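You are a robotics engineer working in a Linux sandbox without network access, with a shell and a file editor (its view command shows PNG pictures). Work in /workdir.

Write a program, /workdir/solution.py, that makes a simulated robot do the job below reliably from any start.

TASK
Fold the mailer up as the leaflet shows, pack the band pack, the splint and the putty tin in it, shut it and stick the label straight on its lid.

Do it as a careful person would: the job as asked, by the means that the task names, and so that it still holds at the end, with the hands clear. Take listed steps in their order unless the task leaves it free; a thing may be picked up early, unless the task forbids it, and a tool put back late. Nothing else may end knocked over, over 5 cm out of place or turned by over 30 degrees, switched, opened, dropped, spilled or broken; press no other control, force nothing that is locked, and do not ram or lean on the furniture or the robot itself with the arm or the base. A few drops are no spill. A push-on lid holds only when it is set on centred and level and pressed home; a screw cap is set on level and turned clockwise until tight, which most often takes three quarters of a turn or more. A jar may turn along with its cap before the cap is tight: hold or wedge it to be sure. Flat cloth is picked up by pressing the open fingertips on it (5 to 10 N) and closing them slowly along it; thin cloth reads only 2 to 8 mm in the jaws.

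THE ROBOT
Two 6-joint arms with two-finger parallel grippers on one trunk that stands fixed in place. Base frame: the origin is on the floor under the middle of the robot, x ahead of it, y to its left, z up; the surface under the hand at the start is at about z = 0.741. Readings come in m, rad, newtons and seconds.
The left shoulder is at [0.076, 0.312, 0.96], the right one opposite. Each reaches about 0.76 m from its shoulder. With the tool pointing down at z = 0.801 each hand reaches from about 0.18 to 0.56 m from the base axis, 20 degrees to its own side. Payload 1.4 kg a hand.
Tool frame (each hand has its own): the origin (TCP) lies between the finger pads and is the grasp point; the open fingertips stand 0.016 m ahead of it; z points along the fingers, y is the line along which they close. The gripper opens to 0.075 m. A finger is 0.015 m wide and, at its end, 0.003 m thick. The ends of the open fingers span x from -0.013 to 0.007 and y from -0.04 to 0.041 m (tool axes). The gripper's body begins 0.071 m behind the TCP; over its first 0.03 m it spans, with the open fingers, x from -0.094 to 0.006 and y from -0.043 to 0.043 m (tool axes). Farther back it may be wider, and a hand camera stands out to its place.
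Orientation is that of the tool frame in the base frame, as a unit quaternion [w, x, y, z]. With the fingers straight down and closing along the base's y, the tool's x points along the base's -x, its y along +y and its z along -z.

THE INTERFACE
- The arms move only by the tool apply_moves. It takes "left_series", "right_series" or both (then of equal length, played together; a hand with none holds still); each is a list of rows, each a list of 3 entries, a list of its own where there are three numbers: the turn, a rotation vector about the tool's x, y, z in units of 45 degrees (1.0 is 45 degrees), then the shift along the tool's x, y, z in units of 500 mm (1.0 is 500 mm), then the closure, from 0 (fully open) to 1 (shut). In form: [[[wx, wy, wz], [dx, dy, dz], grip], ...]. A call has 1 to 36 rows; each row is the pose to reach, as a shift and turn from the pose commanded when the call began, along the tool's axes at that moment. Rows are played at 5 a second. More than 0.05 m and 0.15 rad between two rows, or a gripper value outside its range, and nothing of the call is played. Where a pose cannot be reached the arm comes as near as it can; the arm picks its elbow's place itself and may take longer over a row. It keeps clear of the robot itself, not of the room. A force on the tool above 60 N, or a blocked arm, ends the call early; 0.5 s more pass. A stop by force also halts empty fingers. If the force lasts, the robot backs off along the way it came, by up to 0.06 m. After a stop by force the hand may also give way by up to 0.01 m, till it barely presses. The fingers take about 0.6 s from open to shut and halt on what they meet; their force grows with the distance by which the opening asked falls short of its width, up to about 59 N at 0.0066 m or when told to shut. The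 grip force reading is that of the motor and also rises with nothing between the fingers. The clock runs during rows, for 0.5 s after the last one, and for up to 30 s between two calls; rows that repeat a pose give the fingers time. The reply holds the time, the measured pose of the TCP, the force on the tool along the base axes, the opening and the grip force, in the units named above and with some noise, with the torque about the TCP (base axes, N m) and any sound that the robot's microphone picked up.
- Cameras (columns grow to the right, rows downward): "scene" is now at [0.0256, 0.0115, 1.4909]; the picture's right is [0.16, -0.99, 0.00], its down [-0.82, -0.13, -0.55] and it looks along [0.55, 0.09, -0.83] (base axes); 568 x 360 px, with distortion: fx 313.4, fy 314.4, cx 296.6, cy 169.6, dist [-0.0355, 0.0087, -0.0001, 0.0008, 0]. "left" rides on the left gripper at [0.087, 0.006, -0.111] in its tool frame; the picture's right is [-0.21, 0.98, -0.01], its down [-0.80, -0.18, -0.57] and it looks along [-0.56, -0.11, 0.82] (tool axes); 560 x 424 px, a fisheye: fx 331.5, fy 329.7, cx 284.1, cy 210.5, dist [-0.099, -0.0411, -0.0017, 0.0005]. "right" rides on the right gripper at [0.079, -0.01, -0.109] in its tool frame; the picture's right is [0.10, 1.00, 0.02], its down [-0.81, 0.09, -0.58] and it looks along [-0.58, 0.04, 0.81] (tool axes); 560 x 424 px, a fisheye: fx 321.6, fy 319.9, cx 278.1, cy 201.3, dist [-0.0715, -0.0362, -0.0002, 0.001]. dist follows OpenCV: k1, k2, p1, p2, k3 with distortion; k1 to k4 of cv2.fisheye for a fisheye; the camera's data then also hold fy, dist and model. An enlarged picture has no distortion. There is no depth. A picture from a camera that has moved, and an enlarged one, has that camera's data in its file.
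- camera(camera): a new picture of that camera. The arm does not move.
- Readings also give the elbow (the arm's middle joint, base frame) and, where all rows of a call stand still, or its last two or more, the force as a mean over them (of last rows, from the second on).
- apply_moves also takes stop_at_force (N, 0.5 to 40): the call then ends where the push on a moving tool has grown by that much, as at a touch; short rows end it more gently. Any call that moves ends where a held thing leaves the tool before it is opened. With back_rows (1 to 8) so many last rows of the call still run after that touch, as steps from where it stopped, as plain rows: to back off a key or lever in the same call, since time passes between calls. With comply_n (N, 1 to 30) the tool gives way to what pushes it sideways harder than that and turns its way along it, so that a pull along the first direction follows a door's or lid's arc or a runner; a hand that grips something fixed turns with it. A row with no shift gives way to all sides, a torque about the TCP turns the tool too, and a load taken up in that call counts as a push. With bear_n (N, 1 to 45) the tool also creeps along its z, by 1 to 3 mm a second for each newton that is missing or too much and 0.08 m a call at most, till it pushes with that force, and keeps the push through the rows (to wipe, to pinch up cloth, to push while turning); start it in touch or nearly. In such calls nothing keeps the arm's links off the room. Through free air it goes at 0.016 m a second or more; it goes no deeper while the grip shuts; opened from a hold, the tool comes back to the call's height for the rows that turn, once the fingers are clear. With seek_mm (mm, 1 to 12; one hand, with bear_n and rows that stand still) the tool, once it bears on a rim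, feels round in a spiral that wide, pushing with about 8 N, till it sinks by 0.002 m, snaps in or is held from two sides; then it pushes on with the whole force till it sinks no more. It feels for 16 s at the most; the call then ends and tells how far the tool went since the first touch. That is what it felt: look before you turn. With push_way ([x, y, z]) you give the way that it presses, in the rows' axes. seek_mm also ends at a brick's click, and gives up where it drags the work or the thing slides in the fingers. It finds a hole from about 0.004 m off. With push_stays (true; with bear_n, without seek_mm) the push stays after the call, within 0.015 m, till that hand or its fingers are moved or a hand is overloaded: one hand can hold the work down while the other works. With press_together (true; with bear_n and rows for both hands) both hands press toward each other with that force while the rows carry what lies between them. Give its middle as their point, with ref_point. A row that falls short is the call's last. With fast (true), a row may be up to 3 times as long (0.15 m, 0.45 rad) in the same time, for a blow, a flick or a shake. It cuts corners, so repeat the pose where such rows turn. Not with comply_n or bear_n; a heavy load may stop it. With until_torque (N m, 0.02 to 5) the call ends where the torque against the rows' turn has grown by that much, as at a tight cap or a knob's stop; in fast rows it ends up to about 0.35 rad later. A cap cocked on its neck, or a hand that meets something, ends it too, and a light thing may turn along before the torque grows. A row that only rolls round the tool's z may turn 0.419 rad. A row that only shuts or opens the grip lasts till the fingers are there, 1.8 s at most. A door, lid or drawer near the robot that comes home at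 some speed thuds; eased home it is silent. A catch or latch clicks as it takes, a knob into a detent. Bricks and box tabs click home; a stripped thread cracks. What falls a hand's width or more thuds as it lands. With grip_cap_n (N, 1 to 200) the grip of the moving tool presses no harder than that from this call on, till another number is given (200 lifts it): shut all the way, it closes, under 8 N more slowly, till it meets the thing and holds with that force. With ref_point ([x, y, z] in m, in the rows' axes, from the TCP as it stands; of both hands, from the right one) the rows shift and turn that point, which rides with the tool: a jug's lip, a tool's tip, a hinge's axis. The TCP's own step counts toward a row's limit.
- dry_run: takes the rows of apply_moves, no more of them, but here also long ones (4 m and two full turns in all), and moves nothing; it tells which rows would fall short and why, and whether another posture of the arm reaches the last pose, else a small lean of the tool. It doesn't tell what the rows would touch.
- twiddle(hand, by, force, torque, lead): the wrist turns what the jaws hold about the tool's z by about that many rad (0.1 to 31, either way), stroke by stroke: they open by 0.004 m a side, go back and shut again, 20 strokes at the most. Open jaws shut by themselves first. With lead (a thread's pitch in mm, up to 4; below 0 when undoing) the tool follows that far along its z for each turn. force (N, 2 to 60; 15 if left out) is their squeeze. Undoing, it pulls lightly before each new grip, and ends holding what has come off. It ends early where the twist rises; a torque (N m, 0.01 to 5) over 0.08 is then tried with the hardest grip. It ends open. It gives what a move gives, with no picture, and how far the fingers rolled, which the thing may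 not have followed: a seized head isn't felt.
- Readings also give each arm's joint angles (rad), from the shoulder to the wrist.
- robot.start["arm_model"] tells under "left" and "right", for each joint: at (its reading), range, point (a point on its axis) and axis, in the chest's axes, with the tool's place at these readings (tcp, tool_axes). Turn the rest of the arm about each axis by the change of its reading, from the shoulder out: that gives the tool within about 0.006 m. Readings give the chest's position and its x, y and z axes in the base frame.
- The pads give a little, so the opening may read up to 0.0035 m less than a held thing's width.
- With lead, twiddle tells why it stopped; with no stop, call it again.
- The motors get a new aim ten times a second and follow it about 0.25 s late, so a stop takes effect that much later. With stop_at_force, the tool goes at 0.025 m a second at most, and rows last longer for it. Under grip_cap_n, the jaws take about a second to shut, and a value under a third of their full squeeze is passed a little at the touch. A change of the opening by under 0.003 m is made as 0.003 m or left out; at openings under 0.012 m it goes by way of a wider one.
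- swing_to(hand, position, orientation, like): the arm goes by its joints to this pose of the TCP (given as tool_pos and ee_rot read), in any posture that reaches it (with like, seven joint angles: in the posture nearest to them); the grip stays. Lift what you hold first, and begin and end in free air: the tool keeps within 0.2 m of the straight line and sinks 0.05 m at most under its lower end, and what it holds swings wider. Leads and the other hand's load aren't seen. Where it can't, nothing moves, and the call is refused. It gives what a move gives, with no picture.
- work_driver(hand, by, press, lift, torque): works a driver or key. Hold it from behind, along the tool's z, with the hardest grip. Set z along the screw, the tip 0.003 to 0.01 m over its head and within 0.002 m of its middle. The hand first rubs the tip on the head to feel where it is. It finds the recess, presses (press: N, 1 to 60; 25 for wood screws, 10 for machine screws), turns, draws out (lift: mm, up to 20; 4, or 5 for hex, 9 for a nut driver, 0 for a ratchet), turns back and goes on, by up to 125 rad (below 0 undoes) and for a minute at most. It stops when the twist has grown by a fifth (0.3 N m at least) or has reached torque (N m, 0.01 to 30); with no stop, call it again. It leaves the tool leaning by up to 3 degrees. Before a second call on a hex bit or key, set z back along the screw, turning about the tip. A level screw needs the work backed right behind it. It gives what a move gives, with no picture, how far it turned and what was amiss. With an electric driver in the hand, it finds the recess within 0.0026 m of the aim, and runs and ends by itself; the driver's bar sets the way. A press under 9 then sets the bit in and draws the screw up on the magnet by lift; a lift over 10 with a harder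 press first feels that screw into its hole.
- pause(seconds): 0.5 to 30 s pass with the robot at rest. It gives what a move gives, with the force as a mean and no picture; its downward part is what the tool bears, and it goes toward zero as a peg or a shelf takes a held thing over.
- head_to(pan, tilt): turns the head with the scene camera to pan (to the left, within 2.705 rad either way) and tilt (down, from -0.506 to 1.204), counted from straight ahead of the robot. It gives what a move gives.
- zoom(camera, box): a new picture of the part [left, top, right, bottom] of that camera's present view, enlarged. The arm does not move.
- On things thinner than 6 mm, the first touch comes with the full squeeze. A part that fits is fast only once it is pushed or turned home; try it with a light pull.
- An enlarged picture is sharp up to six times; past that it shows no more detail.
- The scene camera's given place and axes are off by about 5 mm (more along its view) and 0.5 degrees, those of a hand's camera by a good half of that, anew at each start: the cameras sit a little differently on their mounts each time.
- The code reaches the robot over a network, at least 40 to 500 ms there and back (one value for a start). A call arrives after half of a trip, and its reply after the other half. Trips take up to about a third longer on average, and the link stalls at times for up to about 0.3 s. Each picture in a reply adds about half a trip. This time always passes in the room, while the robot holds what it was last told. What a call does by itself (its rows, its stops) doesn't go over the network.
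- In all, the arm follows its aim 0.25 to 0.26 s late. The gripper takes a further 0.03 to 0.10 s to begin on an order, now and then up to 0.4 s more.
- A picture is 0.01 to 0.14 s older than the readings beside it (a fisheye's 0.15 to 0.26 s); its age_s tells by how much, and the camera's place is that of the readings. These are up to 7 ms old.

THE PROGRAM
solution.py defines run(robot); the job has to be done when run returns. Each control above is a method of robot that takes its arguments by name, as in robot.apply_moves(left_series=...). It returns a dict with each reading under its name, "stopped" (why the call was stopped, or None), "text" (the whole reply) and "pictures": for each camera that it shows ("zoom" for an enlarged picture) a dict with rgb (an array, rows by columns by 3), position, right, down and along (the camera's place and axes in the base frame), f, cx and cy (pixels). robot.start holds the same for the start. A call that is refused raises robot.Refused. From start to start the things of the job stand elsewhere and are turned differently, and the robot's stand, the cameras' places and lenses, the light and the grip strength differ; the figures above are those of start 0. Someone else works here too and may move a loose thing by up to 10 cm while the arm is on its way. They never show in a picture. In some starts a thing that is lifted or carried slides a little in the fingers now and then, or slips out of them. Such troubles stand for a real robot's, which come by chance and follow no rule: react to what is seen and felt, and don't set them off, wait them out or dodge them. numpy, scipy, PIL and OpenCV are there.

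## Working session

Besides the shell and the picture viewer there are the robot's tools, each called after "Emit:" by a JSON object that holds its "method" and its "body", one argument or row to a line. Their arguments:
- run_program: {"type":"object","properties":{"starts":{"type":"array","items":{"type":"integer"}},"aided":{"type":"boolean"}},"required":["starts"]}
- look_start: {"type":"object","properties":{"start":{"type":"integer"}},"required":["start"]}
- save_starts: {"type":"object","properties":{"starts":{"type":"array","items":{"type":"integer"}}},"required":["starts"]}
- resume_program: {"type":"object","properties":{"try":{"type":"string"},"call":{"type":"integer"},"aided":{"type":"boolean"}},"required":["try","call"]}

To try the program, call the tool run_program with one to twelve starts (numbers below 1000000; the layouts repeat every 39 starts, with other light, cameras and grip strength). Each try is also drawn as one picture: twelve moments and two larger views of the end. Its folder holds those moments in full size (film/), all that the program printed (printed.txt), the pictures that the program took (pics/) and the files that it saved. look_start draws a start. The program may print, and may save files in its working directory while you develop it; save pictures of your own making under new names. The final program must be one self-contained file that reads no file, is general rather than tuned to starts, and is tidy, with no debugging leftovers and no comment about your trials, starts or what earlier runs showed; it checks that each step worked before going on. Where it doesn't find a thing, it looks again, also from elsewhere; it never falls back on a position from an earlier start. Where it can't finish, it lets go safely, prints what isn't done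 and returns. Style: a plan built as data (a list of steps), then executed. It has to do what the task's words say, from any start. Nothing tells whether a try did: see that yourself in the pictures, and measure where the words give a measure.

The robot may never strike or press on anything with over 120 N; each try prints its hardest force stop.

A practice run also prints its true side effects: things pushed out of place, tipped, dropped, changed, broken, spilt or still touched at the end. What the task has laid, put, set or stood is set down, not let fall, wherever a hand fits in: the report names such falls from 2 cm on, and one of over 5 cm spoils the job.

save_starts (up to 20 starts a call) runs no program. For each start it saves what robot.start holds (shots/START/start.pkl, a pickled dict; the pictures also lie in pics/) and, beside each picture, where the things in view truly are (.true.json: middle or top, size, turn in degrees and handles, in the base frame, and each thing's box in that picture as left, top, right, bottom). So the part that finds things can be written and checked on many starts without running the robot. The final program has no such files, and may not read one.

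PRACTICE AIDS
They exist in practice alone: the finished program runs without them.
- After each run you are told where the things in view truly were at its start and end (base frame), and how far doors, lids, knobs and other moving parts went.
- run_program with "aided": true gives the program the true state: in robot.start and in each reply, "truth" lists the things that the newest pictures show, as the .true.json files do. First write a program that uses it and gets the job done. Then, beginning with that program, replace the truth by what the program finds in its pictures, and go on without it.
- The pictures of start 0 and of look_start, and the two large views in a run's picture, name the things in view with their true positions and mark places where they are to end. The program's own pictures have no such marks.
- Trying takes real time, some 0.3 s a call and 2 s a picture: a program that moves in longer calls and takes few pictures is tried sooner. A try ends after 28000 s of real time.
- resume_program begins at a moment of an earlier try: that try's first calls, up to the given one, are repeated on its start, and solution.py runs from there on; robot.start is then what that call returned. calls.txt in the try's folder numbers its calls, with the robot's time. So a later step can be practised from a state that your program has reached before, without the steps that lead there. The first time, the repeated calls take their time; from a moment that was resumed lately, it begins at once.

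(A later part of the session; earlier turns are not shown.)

```bash
cd /workdir && wc -l src/*.py && cat src/shut.py && cat src/plan.py
```

```text
    77 src/blank.py
   263 src/core.py
   364 src/fold.py
    90 src/label.py
   222 src/look.py
   430 src/motion.py
   182 src/pack.py
   102 src/plan.py
   129 src/shut.py
   256 src/sight.py
   158 src/slide.py
   167 src/survey.py
   299 src/work.py
  2739 total


# ---------------------------------------------------------------- shutting the lid

SHUT = {"lid": 90, "tuck": 92, "left wing": 92, "right wing": 92, "front": 90, "back": 90}
LID_TOP = np.array([0, 0, 65]) * MM


def flap_spot(hand, flap, radius):
    """A place of the flat blank (mm) on a flap of the lid, so far from its crease."""
    return (SIDE[hand] * 20, 244 + radius) if flap == "tuck" else (SIDE[hand] * (92.2 + radius), 186)


def flap_bending(hand, flap, angles, over, rest, press):
    """Stops that take a flap of the standing lid by its faces, bend it over and let it go where it should rest."""
    s, now = SIDE[hand], angles[flap]
    skews, (radius, clear) = np.arange(20, 71, 10), (24, 88) if flap == "tuck" else (20, 65)

    def stop(angle, opening=0, back=0):
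        grasp = astride(flap, *flap_spot(hand, flap, radius), {**angles, flap: angle}, [angle], 270 - s * skews,
                        closure=closure_for(opening), force=(0, 0, 0 if opening else -press), speed=0.08)
        return replace(grasp, poses=grasp.poses @ pose(None, -back * MM * EZ), costs=np.tile((skews / 30 - 1.6) ** 2, 2))

    return ([stop(now, 40, min(clear, 72)), stop(now, 40), stop(now)] + [stop(angle) for angle in np.linspace(now, over, 6)[1:]]
            + [stop((over + rest) / 2), stop(rest), stop(rest, 40), stop(rest, 40, 5), stop(rest, 40, clear)])


def flap_nipping(hand, flap, angles, over, rest, push):
    """Stops that roll a bent flap over with one finger and nip it against the lid."""
    lid, now = folded(angles)["lid"][:3, :3], angles[flap]
    inward, out = lid[:, 2], lid @ np.cross(EZ, PANELS[flap][2])

    def stop(angle, off=0):
        then = {**angles, flap: angle}
        place = folded(then)[flap]
        point = apply(place, np.array([*flap_spot(hand, flap, 38), 0]) * MM) / MM + off * out
        opening = 38 * math.sin(max(angle, 90) * DEG) + np.interp(angle, (110, 135, 170), (16, 7, 2))
        like = both(near(2, -out, 70), near(1, inward, np.interp(angle, (90, 150), (30, 17)), True))
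        return touch(point, -place[:3, 2], like, inward, angles=then, closure=closure_for(opening), speed=0.04,
                     without=(flap, "lid"), force=-push * np.interp(angle, (now, now + 40, 130, 170), (0, 1, 0.8, 0)) * out)

    way = [stop(now, 22)] + [stop(angle) for angle in np.linspace(now, over, 7)]
    return way + eased([stop(rest, 30)] + [stop(angle) for angle in np.linspace(rest, over - 3, 4)])


def work_flaps(bench, *strokes):
    strokes = [bench.begin(stroke) for stroke in strokes]
    for part, dwell in ((slice(2), 0.5), (slice(2, -5), 6), (slice(-5, -2), 0.5)):
        bench.play(*(stroke[part] for stroke in strokes))
        bench.rig.wait(dwell)
    bench.play(*(stroke[-2:] for stroke in strokes))
    for stroke in strokes:
        flap = stroke.stops[-1].without[0]
        bench.angles[flap] = stroke.stops[-1].angles[flap]


def bend_wings(bench, attempt):
    """Bends both wings at once: their twists on the box then cancel."""
    work_flaps(bench, *(bench.plan(hand, flap_bending(hand, f"{hand} wing", bench.angles, 90, 48, 2)) for hand in HANDS))


def bend_tuck(bench, attempt):
    work_flaps(bench, bench.plan_either(lambda hand: flap_bending(hand, "tuck", bench.angles, 82, 43, 5)))


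def fold_tuck(bench, attempt):
    work_flaps(bench, bench.plan_either(lambda hand: flap_nipping(hand, "tuck", bench.angles, 140, 75, 5)))


def fold_wing(bench, attempt, hand):
    stroke = bench.plan(hand, flap_nipping(hand, f"{hand} wing", bench.angles, 156, 95, 3.2))
    clamp_front(bench, stroke)
    work_flaps(bench, stroke)


def lid_lowering(hand, angles):
    """Stops that roll the tuck over with one finger, nip it toward the lid and lower both till it is behind the front wall.

    That finger then swings up and out over the wall, while the other stays on the lid and presses it home.
    """
    def stop(lid, tuck, push=(0, 0), wider=0, upright=0, high=0):
        then, lean = {**angles, "lid": lid, "tuck": tuck}, max(lid - 24, -12)
        places, across = folded(then), rot(EX * lean * DEG) @ EY
        opening = (3 + 32 * math.sin(max(tuck, 90) * DEG)) / math.cos((lid - lean) * DEG)
        point = apply(places["tuck"], np.array([*flap_spot(hand, "tuck", 32), 0]) * MM) / MM + high * EZ
        panel, finger, point = ("lid", EY, point + opening * across) if upright else ("tuck", -EY, point)
        turns, costs = leaning(-EY, lean - upright, (0,))
        return touch(point, -places[panel][:3, 2], lambda _: costs, finger, turns, angles=then, speed=0.05,
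                     closure=closure_for(opening + wider), force=places["lid"][:3, :3] @ (0, -push[0], push[1]),
                     without=LID_PANELS + ("front",))

    lid, tuck = angles["lid"], angles["tuck"]
    rolling = np.linspace((lid, tuck, 12), (lid + 8, 116, 0), 4)
    return ([stop(lid, tuck, wider=16, high=35)] + [stop(a, b, (min(4, (b - tuck) / 9), 0), wider) for a, b, wider in rolling]
            + [stop(angle, 142, (np.interp(angle, (20, 45, 70), (3, 1.2, 0.6)), min(2.2, (angle - lid) / 17)))
               for angle in np.linspace(min(lid + 14, 62), 72, 5)]
            + [stop(73, 136, (0.6, 2.5), 15, 24), stop(76, 128, (0.6, 3), 29, 45), stop(83, 128, (0.4, 4), 29, 52),
               stop(90, 128, (0, 5), 29, 59), stop(90, 128, (0, 12), 29, 59), stop(90, 128, (0, 0), 29, 59),
               stop(60, 128, (0, 0), 37, 29, 70)])


def lid_pressing(angles):
    """Stops that press the lid down by its fold with the shut fingertips."""
    def stop(angle, press=0.0, off=0):
        return on_panel("lid", -25, 228, {**angles, "lid": angle}, off, like=near(2, (0.2, 0.15, -1), 30),
                        force=-press * EZ, without=("lid", "tuck"), speed=0.05)

    now = min(angles["lid"], 84)
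    return ([stop(now, off=35), stop(now)] + [stop(angle, 2.5) for angle in np.linspace(now, 90, 4)[1:]]
            + [stop(90, 11), stop(90), stop(90, off=95)])


def shut_lid(bench, attempt):
    plan_labelling(bench)  # once the lid is down, the box cannot be moved
    stroke = bench.plan("left", lid_lowering("left", bench.angles))
    bench.play(bench.begin(stroke)[:4])
    bench.settle(stroke[:5], 3)
    bench.play(stroke[5:10])
    bench.play(stroke[10:-2], extra=bench.settle(stroke[:10], 2))
    bench.rig.wait(6)
    bench.play(stroke[-2:])
    bench.angles.update(lid=90, tuck=100)


def press_lid(bench, attempt):
    stroke = bench.plan("left", lid_pressing(bench.angles))
    bench.play(bench.begin(stroke)[:-2])
    bench.rig.wait(5 + 5 * attempt)
    bench.play(stroke[-2:])


# ---------------------------------------------------------------- the plan

@dataclass
class Step:
    what: str
    action: Callable  # takes the bench and the number of earlier attempts
    measure: Callable  # takes the bench and tells how far the step has got
    goal: float = 0.5
    kept: float = 0.5  # what will do once it is done, or has been tried three times
    stand: Stand = None
    tries: int = 5
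    rehearsal: Callable = None  # what has to be possible at the stand, if not the action itself


def crease(name):
    return lambda bench: bench.angles[name]


def edge_height(bench, hand):
    """About how far (mm) the edge of a side wall stands off the table."""
    return (130 * bench.angles[f"{hand} outer"] + 40 * rolled(bench.angles, hand)) * DEG


def ear_height(bench):
    """An ear is wanted as a handle till the back wall is up."""
    return 90 if bench.angles["back"] > 33 else max(map(bench.angles.get, BACK_EARS))


def achieved(what):
    return lambda bench: what in bench.achieved


AS_IT_LIES = Stand()
OPEN = Stand(0.395)
CLEAR_BEHIND = replace(OPEN, hidden=((-70, 240, 120), (70, 240, 120)))
BY_THE_SIDE = {hand: Stand(0.41, ((SIDE[hand] * 250, 0, 50),)) for hand in HANDS}
TRAY = Stand(0.41)

PLAN = [
    Step("find the things", survey, achieved("survey")),
    *[Step(f"gauge the {hand} hand", partial(calibrate, hand=hand), achieved(f"{hand} hand")) for hand in HANDS],
    Step("prise up an ear", prise_ear, ear_height, 10, 8, AS_IT_LIES),
    Step("raise the ear as a handle", raise_ear, ear_height, 30, 24, AS_IT_LIES),
    Step("crease the front wall", partial(crease_wall, wall="front", spots=((50, -86), (75, -86), (25, -86))), crease("front"), 7, 6, OPEN),
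    Step("lift the front wall", partial(raise_front, over=137), crease("front"), 58, 46, OPEN),
    Step("lift the lid", lift_back, crease("back"), 36, 33, CLEAR_BEHIND),
    Step("stand the back wall up", raise_back, crease("back"), 82, 68, OPEN),
    Step("stand the front wall up", partial(raise_front, over=161), crease("front"), 83, 72, OPEN),
    *[Step(f"turn in the {ear}", partial(fold_ear, ear=ear), crease(ear), 65, 45, OPEN)
      for ear in ("left back ear", "left front ear", "right back ear", "right front ear")],
    *[step for hand in HANDS for step in (
        Step(f"crease the {hand} side", partial(crease_wall, wall=f"{hand} outer", spots=((152, -30), (156, -48), (156, -10))),
             partial(edge_height, hand=hand), 12, 8, TRAY),
        Step(f"raise the {hand} side", partial(raise_side, hand=hand), crease(f"{hand} outer"), 36, 25, BY_THE_SIDE[hand]))],
    *[Step(f"lock the {hand} side", partial(lock_side, hand=hand), achieved(f"{hand} side"), stand=TRAY, tries=7) for hand in HANDS],
    *[Step(f"pack the {name}", partial(pack, name=name), achieved(name), stand=TRAY, tries=9,
           rehearsal=partial(have_in_view, name=name)) for name in ITEMS],
    Step("bend the lid's wings", bend_wings, lambda bench: min(bench.angles[f"{hand} wing"] for hand in HANDS), 35, 25, TRAY),
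    Step("bend the tuck flap", bend_tuck, crease("tuck"), 30, 25, TRAY),
    Step("fold the tuck flap", fold_tuck, crease("tuck"), 58, 50, TRAY),
    *[Step(f"fold the {hand} wing", partial(fold_wing, hand=hand), crease(f"{hand} wing"), 85, 78, TRAY) for hand in HANDS],
    Step("shut the lid", shut_lid, crease("lid"), 61, 61, TRAY),
    Step("press the lid home", press_lid, crease("lid"), 86, 61, AS_IT_LIES),
    Step("stick the label on", stick_label, achieved("label"), tries=4),
    Step("see that the lid has stayed shut", press_lid, crease("lid"), 86, 86, AS_IT_LIES),
]


def perform(bench, step, attempt):
    """One attempt at a step, and a look at what came of it."""
    bench.whim = bench.random.normal(0, 0.3 * min(attempt // 2, 2), (3, 3))
    for arm in bench.arms.values():
        arm.wariness *= bool(attempt)
    with bench.trying(step.what):
        if step.stand:
            bring_to(bench, attempt, step.stand, step.rehearsal or step.action)
        step.action(bench, attempt)
    if step.stand:
        with contextlib.suppress(Trouble):
            find_mailer(bench)


def execute(bench, plan):
    """Always works on the first step that is not done; gives the steps that are left."""
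    while True:
        left = [step for step in plan if step.measure(bench) < (step.kept if step.what in bench.passed else step.goal)]
        bench.passed |= {step.what for step in plan[:plan.index(left[0]) if left else None]}
        if not left or bench.attempts[left[0].what] >= left[0].tries:
            return left
        step = left[0]
        (bench.passed.add if bench.attempts[step.what] == 2 else bench.passed.discard)(step.what)
        perform(bench, step, bench.attempts[step.what])
        bench.attempts[step.what] += 1


def run(robot):
    bench = Bench(Rig(robot))
    left = execute(bench, PLAN)
    bench.recover()
    print("Not done: " + "; ".join(step.what for step in left) if left else "Done.")
```

```bash
cd /workdir && cat src/work.py
```

```text
# ---------------------------------------------------------------- working on the mailer

ROUGH_TABLE_HEIGHT = 0.741
BRACE = np.array([0.52, 0.52, 0])
PARKED = {hand: pose(axes(-EZ, -EX), (0.27, -0.45 * SIDE[hand], 1.0)) for hand in HANDS}


@dataclass
class Stroke:
    """Stops with the tool poses chosen for them."""

    hand: str
    stops: list
    poses: np.ndarray
    cost: float = 0.0

    def __getitem__(self, part):
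        return Stroke(self.hand, self.stops[part], self.poses[part])


class Bench:
    """The robot together with what is known of the things on the table."""

    def __init__(self, rig):
        self.rig, self.arms, self.eyes = rig, rig.arms, Eyes(rig)
        self.mailer = level(0.4, 0, ROUGH_TABLE_HEIGHT, 0)
        self.seen = {name: 0.0 for name in PANELS}  # the creases as they were last measured
        self.angles = dict(self.seen)  # and as they should be by now
        self.edge = self.table_hue = self.label = None
        self.things, self.items = {}, {}  # points to keep clear of; the things to pack
        self.holds, self.clamps = {}, set()
        self.achieved = set()  # what was heard or checked and is not looked at again
        self.passed, self.attempts = set(), Counter()  # of the plan's steps
        self.random = np.random.default_rng(0)
        self.whim = np.zeros((3, 3))  # a liking for other postures, after a failure

    def inland(self, points):
        """How far points are behind the table's near edge."""
        return points[..., 0] - self.edge[0] - self.edge[1] * points[..., 1]

    def put(self, name, item):
        self.items[name], self.things[name] = item, box_points(item.place, item.size)

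    def shift(self, mailer):
        """Takes note of a new pose of the mailer, and of what is packed in it."""
        for name in self.achieved & set(ITEMS):
            self.put(name, replace(self.items[name], place=mailer @ inverse(self.mailer) @ self.items[name].place))
        self.mailer = mailer

    def rehearse(self, action, mailer, items=()):
        """Whether an action gets as far as its first move, with the mailer at a pose and only these loose things about."""
        def plan(hand, *choices):
            stroke = Bench.plan(trial, hand, *choices)
            trial.room(hand).route(PARKED[hand], stroke.poses[0], stroke.stops[0].closure, self.random)
            return stroke

        def halt(*_):
            raise StopIteration

        trial = copy.copy(self)
        trial.mailer, trial.plan, trial.travel = mailer, plan, halt
        trial.things = {name: cloud for name, cloud in self.things.items() if name in items or name not in ITEMS}
        try:
            action(trial, 0)
        except Trouble:
            return False
        except StopIteration:
            pass
        return True

    def locked_creases(self):
        """The creases that are not measured: of what still lies flat, is locked or is hidden under the lid."""
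        def flat(name):
            return not name or not self.angles[name] and not self.seen[name] and flat(PANELS[name][0])

        known = {name: self.angles[name] for name in PANELS if flat(name) or name in LID_PANELS[1:] and self.angles["lid"] > LOWERED}
        for hand in HANDS:
            if f"{hand} side" in self.achieved:
                known.update(zip(side_panels(hand), (89.6, 80, 99, 89.5, 89.5)))
        if {"left side", "right side"} <= self.achieved:
            known.update(front=89, back=90)
        return known

    def room(self, hand, angles=None, without=(), other=None):
        """The room for a hand, with the other arm where it is, or at the given poses and closure."""
        points = [apply(self.mailer, raised_points({**self.angles, **(angles or {})}, without))]
        points += [cloud for name, cloud in self.things.items() if name not in without]
        arm = self.arms[OTHER[hand]]
        return Room(self.arms[hand], self.mailer[2, 3], np.vstack(points),
                    whole_arm(arm.hand, *(other or ([arm.at, arm.aim], arm.closure))))

    def plan(self, hand, *choices):
        """The best of several lists of stops, as a stroke. The other arm is taken to be out of the way."""
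        found, trouble, other = [], None, (PARKED[OTHER[hand]], 1.0)
        for stops in choices:
            stops = [replace(stop, costs=stop.costs + np.sum(stop.poses[:, :3, :3] * self.whim, (1, 2))) for stop in stops]
            try:
                found.append((*plan_stroke(self.mailer, stops, (self.room(hand, stop.angles, stop.without, other)
                                                                for stop in stops)), stops))
            except Trouble as error:
                trouble = error
        if not found:
            raise trouble
        poses, cost, stops = min(found, key=lambda entry: entry[1])
        return Stroke(hand, stops, poses, cost)

    def plan_either(self, stops_for):
        """The stroke of the hand that makes it more easily."""
        found = []
        for hand in HANDS:
            with contextlib.suppress(Trouble):
                found.append(self.plan(hand, stops_for(hand)))
        if not found:
            raise Trouble("neither hand has reach and room for the stroke")
        return min(found, key=lambda stroke: stroke.cost)

    def travel(self, hand, goal, closure=1.0):
        """Takes a hand through free air to a pose."""
        self.let_go(hand)
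        arm = self.arms[hand]
        joints = self.room(hand).route(arm.aim, goal, min(closure, arm.closure), self.random)
        if not self.rig.follow(hand, joints, closure):
            raise Trouble(f"the {hand} hand was stopped on its way")

    def begin(self, stroke):
        """Travels to a stroke's first stop and gives the rest of it."""
        self.travel(stroke.hand, stroke.poses[0], stroke.stops[0].closure)
        return stroke[1:]

    def pushed(self, stroke, extra=0.0):
        return [pushing(stroke.hand, T, self.mailer[:3, :3] @ stop.force + extra, stop.at)
                for stop, T in zip(stroke.stops, stroke.poses)]

    def play(self, *strokes, extra=0.0):
        """Plays a stroke, or two together; a hand that holds the mailer braces against the push."""
        paths = {stroke.hand: [(T, stop.closure) for stop, T in zip(stroke.stops, self.pushed(stroke, extra))]
                 for stroke in strokes}
        stops = strokes[0].stops
        for hand, (T, force) in self.holds.items():
            paths[hand] = [pushing(hand, T, force - self.mailer[:3, :3] @ (BRACE * stop.force)) for stop in stops]
        if not self.rig.move(paths, [stop.speed for stop in stops]):
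            raise Trouble("a hand was stopped in its stroke")

    def short_of(self, stroke):
        return apply(stroke.poses[-1], TIP) - apply(self.arms[stroke.hand].at, TIP)

    def settle(self, stroke, most=4.0, repeats=3):
        """At a stroke's last stop, pushes on harder or softer (by so many newtons at most) till the tips are there."""
        way, extra = unit(np.diff(apply(stroke.poses[-2:], TIP), axis=0)[0]), 0.0
        for _ in range(repeats):
            lag = self.short_of(stroke) @ way
            if abs(lag) > MM:
                extra = np.clip(extra + 220 * lag, -most / 2, most)
                self.play(stroke[-1:], extra=extra * way)
        return extra * way

    def home_in(self, hand, goal, within=0.8 * MM):
        """In free air, makes up for what the tool falls short of a pose."""
        arm = self.arms[hand]
        for _ in range(3):
            lag = apply(goal, TIP) - apply(arm.at, TIP)
            if not within < np.linalg.norm(lag) < 0.012:
                break
            self.rig.move({hand: [pose(None, 0.7 * lag) @ arm.aim]})

    def tip(self, hand):
        """Where the fingertips are in the mailer's frame, in mm."""
        return apply(inverse(self.mailer) @ self.arms[hand].at, TIP) / MM

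    def holding_pose(self, hand, stop, strokes, press):
        """The best of a stop's poses for a hand that has to leave room for these strokes."""
        stops = [stop for stroke in strokes for stop in stroke.stops]
        poses = np.vstack([[*stroke.poses, *self.pushed(stroke)] for stroke in strokes])
        room = self.room(hand, without=stop.without, other=(poses, min(stop.closure for stop in stops)))
        swept = [raised_points({**self.angles, **passed.angles}, stop.without) for passed in stops]
        room.points = np.vstack([room.points, apply(self.mailer, np.vstack(swept))])
        room.points = room.points[np.unique((room.points / 0.01).round(), axis=0, return_index=True)[1]]
        brace = -BRACE * max((stop.force for stop in stops), key=lambda force: math.hypot(*force[:2]))
        return plan_stroke(self.mailer, [replace(stop, force=brace - press * EZ)], [room])[0][0]

    def bear_down(self, hand, T, press):
        force = -press * EZ * 0.165 / max(0.165, gap(T, pushing(hand, T, -press * EZ))[0])
        for force in np.outer((1, 0.8, 0.6), force):
            self.holds[hand] = T, force
            if self.rig.move({hand: [pushing(hand, T, force * share) for share in (0, 0.2, 0.45, 0.7, 1)]},
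                             [0.07, 0.1, 0.16, 0.16, 0.16]):
                return
        raise Trouble(f"the {hand} hand cannot hold the mailer down")

    def pinning(self, spots, *strokes, press=16, height=3):
        """A pose for the hand that these strokes leave free, with its shut tips on the mailer at one of the spots."""
        hand = OTHER[strokes[0].hand]
        spots = [spot for spot in spots if self.inland(apply(self.mailer, np.array([*spot, 0]) * MM)) > 0.022]
        if not spots:
            raise Trouble("the mailer has no table under it where it is to be held down")
        like = near(2, self.mailer[:3, :3].T @ (0.15, 0.25 * SIDE[hand], -1), 45)
        return self.holding_pose(hand, either([touch((*spot, height), EZ, like) for spot in spots]), strokes, press)

    def hold(self, spots, *strokes, press=16, height=3):
        """Pins the mailer down for these strokes."""
        hand, T = OTHER[strokes[0].hand], self.pinning(spots, *strokes, press=press, height=height)
        self.travel(hand, pose(None, 0.02 * EZ) @ T)
        self.bear_down(hand, T, press)

    @contextlib.contextmanager
    def pinch(self, stroke):
        """Takes a panel between the fingers at a stroke's first stop, for as long as the rest of it is played."""
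        self.clamp(stroke.hand, stroke.poses[0], 0, stroke.stops[0].closure)
        del self.holds[stroke.hand]
        yield stroke[1:]
        self.holds[stroke.hand] = stroke.poses[-1], np.zeros(3)
        self.let_go(stroke.hand)

    def clamp(self, hand, T, press, closure=closure_for(44)):
        """Holds the mailer by a panel."""
        self.travel(hand, T @ DRAWN_BACK, closure)
        self.rig.move({hand: [T]})
        self.home_in(hand, T, 2 * MM)
        self.rig.grip(hand, 1)
        self.clamps.add(hand)
        self.bear_down(hand, T, press)

    def let_go(self, hand):
        if hand in self.holds:
            T, force = self.arms[hand].at, self.holds.pop(hand)[1]
            away = [pose(None, 0.025 * EZ) @ T]
            if hand in self.clamps:
                self.clamps.remove(hand)
                away = [(goal, closure_for(44)) for goal in (T, T, T, T @ DRAWN_BACK)]
            self.rig.move({hand: [pushing(hand, T, force * share) for share in (0.7, 0.45, 0.2, 0)] + away}, 0.16)

    def step_back(self):
        """Takes both hands out of the head camera's way."""
        for hand in sorted(HANDS, key=lambda hand: hand in self.holds):
            if gap(self.arms[hand].aim, PARKED[hand])[0] > 0.01:
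                self.travel(hand, PARKED[hand])

    @contextlib.contextmanager
    def trying(self, what):
        """Parks the hands after a piece of work, however it went."""
        try:
            yield
            self.step_back()
        except Trouble as trouble:
            print(f"Could not {what}: {trouble}.")
            self.recover()

    def recover(self):
        """After trouble: takes the force off both hands, opens them a little, draws them back and parks them."""
        self.holds, self.clamps = {}, set()
        for _ in range(3):
            with contextlib.suppress(Trouble):
                for hand, arm in self.arms.items():
                    if gap(arm.at, PARKED[hand])[0] > 0.03:
                        self.rig.come_to_rest(hand)
                        arm.load, loose = 0.0, closure_for(min(75, arm.opening / MM + 14 * (arm.opening > 1.5 * MM)))
                        self.rig.release(hand, loose)
                        ways = arm.at @ pose(None, self.random.normal(0, 0.015, (40, 3))) @ DRAWN_BACK
                        ways = pose(None, 0.015 * EZ) @ ways
                        self.rig.move({hand: [ways[np.argmax(self.room(hand).clearance(ways, loose))]]})
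                return self.step_back()


def on_panel(name, x, y, angles, off=0, **more):
    """A stop with the fingertips on a panel's outside, at a place of the flat blank (mm), or so far off it."""
    place = folded(angles)[name]
    return touch(apply(place, np.array([x, y, -off]) * MM) / MM, -place[:3, 2], angles=angles, **more)


FINGER_EDGES = np.array([(x, side * (2.5 + 0.37 * back), 16 - back) for back in range(0, 50, 4)
                         for x in (7, -9 - 1.27 * back) for side in (-1, 1)]) * MM


def behind(name, x, y, angles, like, off=0, **more):
    """A stop with shut fingers laid on a panel's outside, their tips over a place of the flat blank (mm)."""
    place, outline = folded(angles)[name], PANELS[name][3]
    costs = like(TURNS)
    turns = place[:3, :3].T @ TURNS[np.isfinite(costs)]
    flat = pose(turns, np.array([x, y, 0]) * MM - turns @ TIP)
    points = apply(flat, FINGER_EDGES)
    over = np.all((points[..., :2] > outline.min(0)[:2]) & (points[..., :2] < outline.max(0)[:2]), -1)
    depth = np.where(over, points[..., 2], 0).max(1)
    flat[:, 2, 3] -= depth + off * MM
    return Stop(place @ flat, costs[np.isfinite(costs)] + ((points[..., 2].max(1) + depth) / 0.03) ** 2, angles, **more)


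def astride(name, x, y, angles, bends, ways, **more):
    """A stop with a finger on each face of a panel and the tips at a place of the flat blank (mm).

    bends: what the panel's own crease may be, the best first; ways: where the tool may point, in degrees from the blank's x.
    """
    ways = np.asarray(ways, float) * DEG
    turns = np.array([axes(z, s * np.cross(EZ, z)) for s in (1, -1) for z in rot(np.outer(ways, EZ)) @ EX])
    flat = pose(turns, np.array([x, y, 1.5]) * MM - turns @ TIP)
    poses = np.vstack([folded({**angles, name: bend})[name] @ flat for bend in bends])
    costs = np.repeat(((np.array(bends) - bends[0]) / 25) ** 2, len(flat))
    return Stop(poses, costs, angles, grasps=np.tile(np.arange(len(flat)), len(bends)), **{"without": (name,), **more})
```

```bash
cd /workdir && grep -n "def clamp_front" -A22 src/fold.py; grep -n "def leaning" -A12 src/fold.py; grep -n "def eased" -A8 src/fold.py; cat exp/l3.py; cat r.sh; cat s.sh; cat g.sh
```

```text
336:def clamp_front(bench, stroke):
337-    """Holds the tray down by its front wall, for the other hand's stroke."""
338-    hand, angles = OTHER[stroke.hand], bench.angles
339-    grasps = [astride("front", SIDE[hand] * x, -96, angles, [angles["front"]], 90 + SIDE[hand] * np.arange(0, 51, 10))
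340-              for x in (0, 20, 40, 55, 68)]
341-    bench.clamp(hand, bench.holding_pose(hand, either(pinching(grasps)), [stroke], 18), 18)
342-
343-
344-def lock_side(bench, attempt, hand):
345-    stand_walls(bench)
346-    way_in = side_seating(hand, (89, 21, 20, 31, -1, 4), (95, 22, 18, 19, 1, 1), (100, 23, 18, 0, 2, 1))
347-    way_out = side_seating(hand, (100, 23, 19, 9, 0, 0), (95, 23, 19, 18, 1, 0), (82, 20, 30, 44, 0, 0), (78, 12, 100, 70, 0, 0))
348-    stroke = bench.plan(hand, side_rolling(hand, 16, bench.angles) + way_in + way_out)
349-    if f"{OTHER[hand]} side" in bench.achieved:
350-        clamp_front(bench, stroke)
351-    else:
352-        bench.hold([(-SIDE[hand] * x, y) for x in (25, 45, 10) for y in (0, 25)], stroke, press=18)
353-    bench.rig.heard = ""
354-    try:
355-        bench.play(bench.begin(stroke)[:-len(way_out)])
356-        with contextlib.suppress(Trouble):
357-            seat_side(bench, hand)
358-        bench.play(stroke[-len(way_out):])
90:def leaning(out, lean, skews=(-12, 0, 12)):
91-    """Orientations whose fingers close across a crease and lean outward from it, with their costs."""
92-    crease, tilts = np.cross(out, EZ), np.tile(np.arange(-56, 57, 8), 2)
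93-    turns = (rot(-crease * lean * DEG) @ rot(np.outer(tilts, out) * DEG)
94-             @ np.repeat([axes(-EZ, crease), axes(-EZ, -crease)], len(tilts) // 2, 0))
95-    return (np.vstack([rot(EZ * skew * DEG) @ turns for skew in skews]),
96-            np.concatenate([(tilts / 45) ** 2 + abs(skew) / 30 for skew in skews]))
97-
98-
99-def rearing(panel, edge, out, way, back, lean, length, depth):
100-    """Stops that put a leaning finger under the raised edge of a panel and take it through a list of creases.
101-
102-    back: the creases on the way back, as the card follows the finger. length: of the crease; depth: of the finger, in mm.
58:def eased(stops):
59-    """The same stops backwards, with the push fading out."""
60-    return [replace(stop, force=np.array(stop.force) * share)
61-            for stop, share in zip(stops[::-1], np.linspace(0.7, 0, len(stops)))]
62-
63-
64-def back_lifting(ear, angles):
65-    """Stops that lift one end of the mailer by its ear, bend that flat again and turn the back wall up by it."""
66-    s, far, now = side_of(ear), OTHER[ear.split()[0]], angles["back"]
def tell(b,tag):
    b.rig.grip('right',b.arms['right'].closure);T=TRUE_ANGLES
    log(f" {tag}: tip{b.tip('left')} F{b.mailer[:3,:3].T@b.arms['left'].force} o{b.arms['left'].opening*1e3:.0f} box{b.mailer[:3,:3].T@(np.array(TRUTH['mailer']['centre'])-b.mailer[:3,3])*1e3}",*(SHORT[n]+' %.1f'%T[n]+'?'*(n not in FRESH) for n in ('lid','tuck','front','back') if n in T))
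def go(b):
    UNTIL.append('shut the lid');b.attempts.clear();execute(b,PLAN)
    @wrapped(Bench,'play')
    def _(old,b,st,**k):
        for i in range(len(st.stops)):
            old(b,st[i:i+1],**k)
            tell(b,'%.0f/%.0f f%.1f'%(st.stops[i].angles['lid'],st.stops[i].angles['tuck'],np.linalg.norm(st.stops[i].force)))
    shut_lid(b,0);b.step_back();find_mailer(b)
# sh r.sh RUN CALL EXP : builds a resuming solution.py
cd /workdir; sh b.sh $3; python3 tools/res.py $1 $2 >> solution.py; python3 -m py_compile solution.py
# sh s.sh RUN FROMPATTERN [TOPATTERN]: one line a step
awk -v a="$2" -v b="${3:-@@@}" '/^STEP/{if($0~a)p=1; if($0~b)p=0} p' runs/$1/log.txt | grep -E "${G:-STEP|SEEN|>>|PRINT|DRAG|CRASH|STUCK|MOVED}" | sed -E 's/\[[0-9]+s\] //; s/ cpu [0-9]+//; s/SEEN.*\|//; s/^STEP \[[0-9]+s /@/; s/\(the readings.*one//; s/; the commanded pose is now the measured one//; s/stopped in row//; s/the force on the tool passed its limit at/FORCE/; s/out of reach, approached as far as the arm can//; s/the held thing left the tool/slip/; s/, got to.*//; s/Not done:.*/NOT DONE/; s/ the / /g' | sed -E "s/${X:-@@@}//g" | tr -s ' ' | tr '\n' ';' | sed 's/;@#/\n#/g' | cut -c1-${W:-260}; echo
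# sh g.sh RUN FROM [N]: condensed log from a step on
awk -v a="$2" '/^STEP/&&$0~a{p=1} p' runs/$1/log.txt | grep -vE "not at|why|ITEM|MOVED (band|splint|putty)" | sed -E 's/\[[0-9]+s\] //; s/ cpu [0-9]+//; s/ z\[[-0-9 ]+\]//g; s/ c\[[0-9 ]+\] [0-9]+s//; s/ err\[[-0-9 ]+\] [-0-9.]+//; s/; the commanded pose is now the measured one//' | sed -E "s/${X:- [LR](o|t|i|fe|be)=[-0-9(!)]+}//g; s/  +/ /g" | cut -c1-${W:-130} | head -${3:-30}
```

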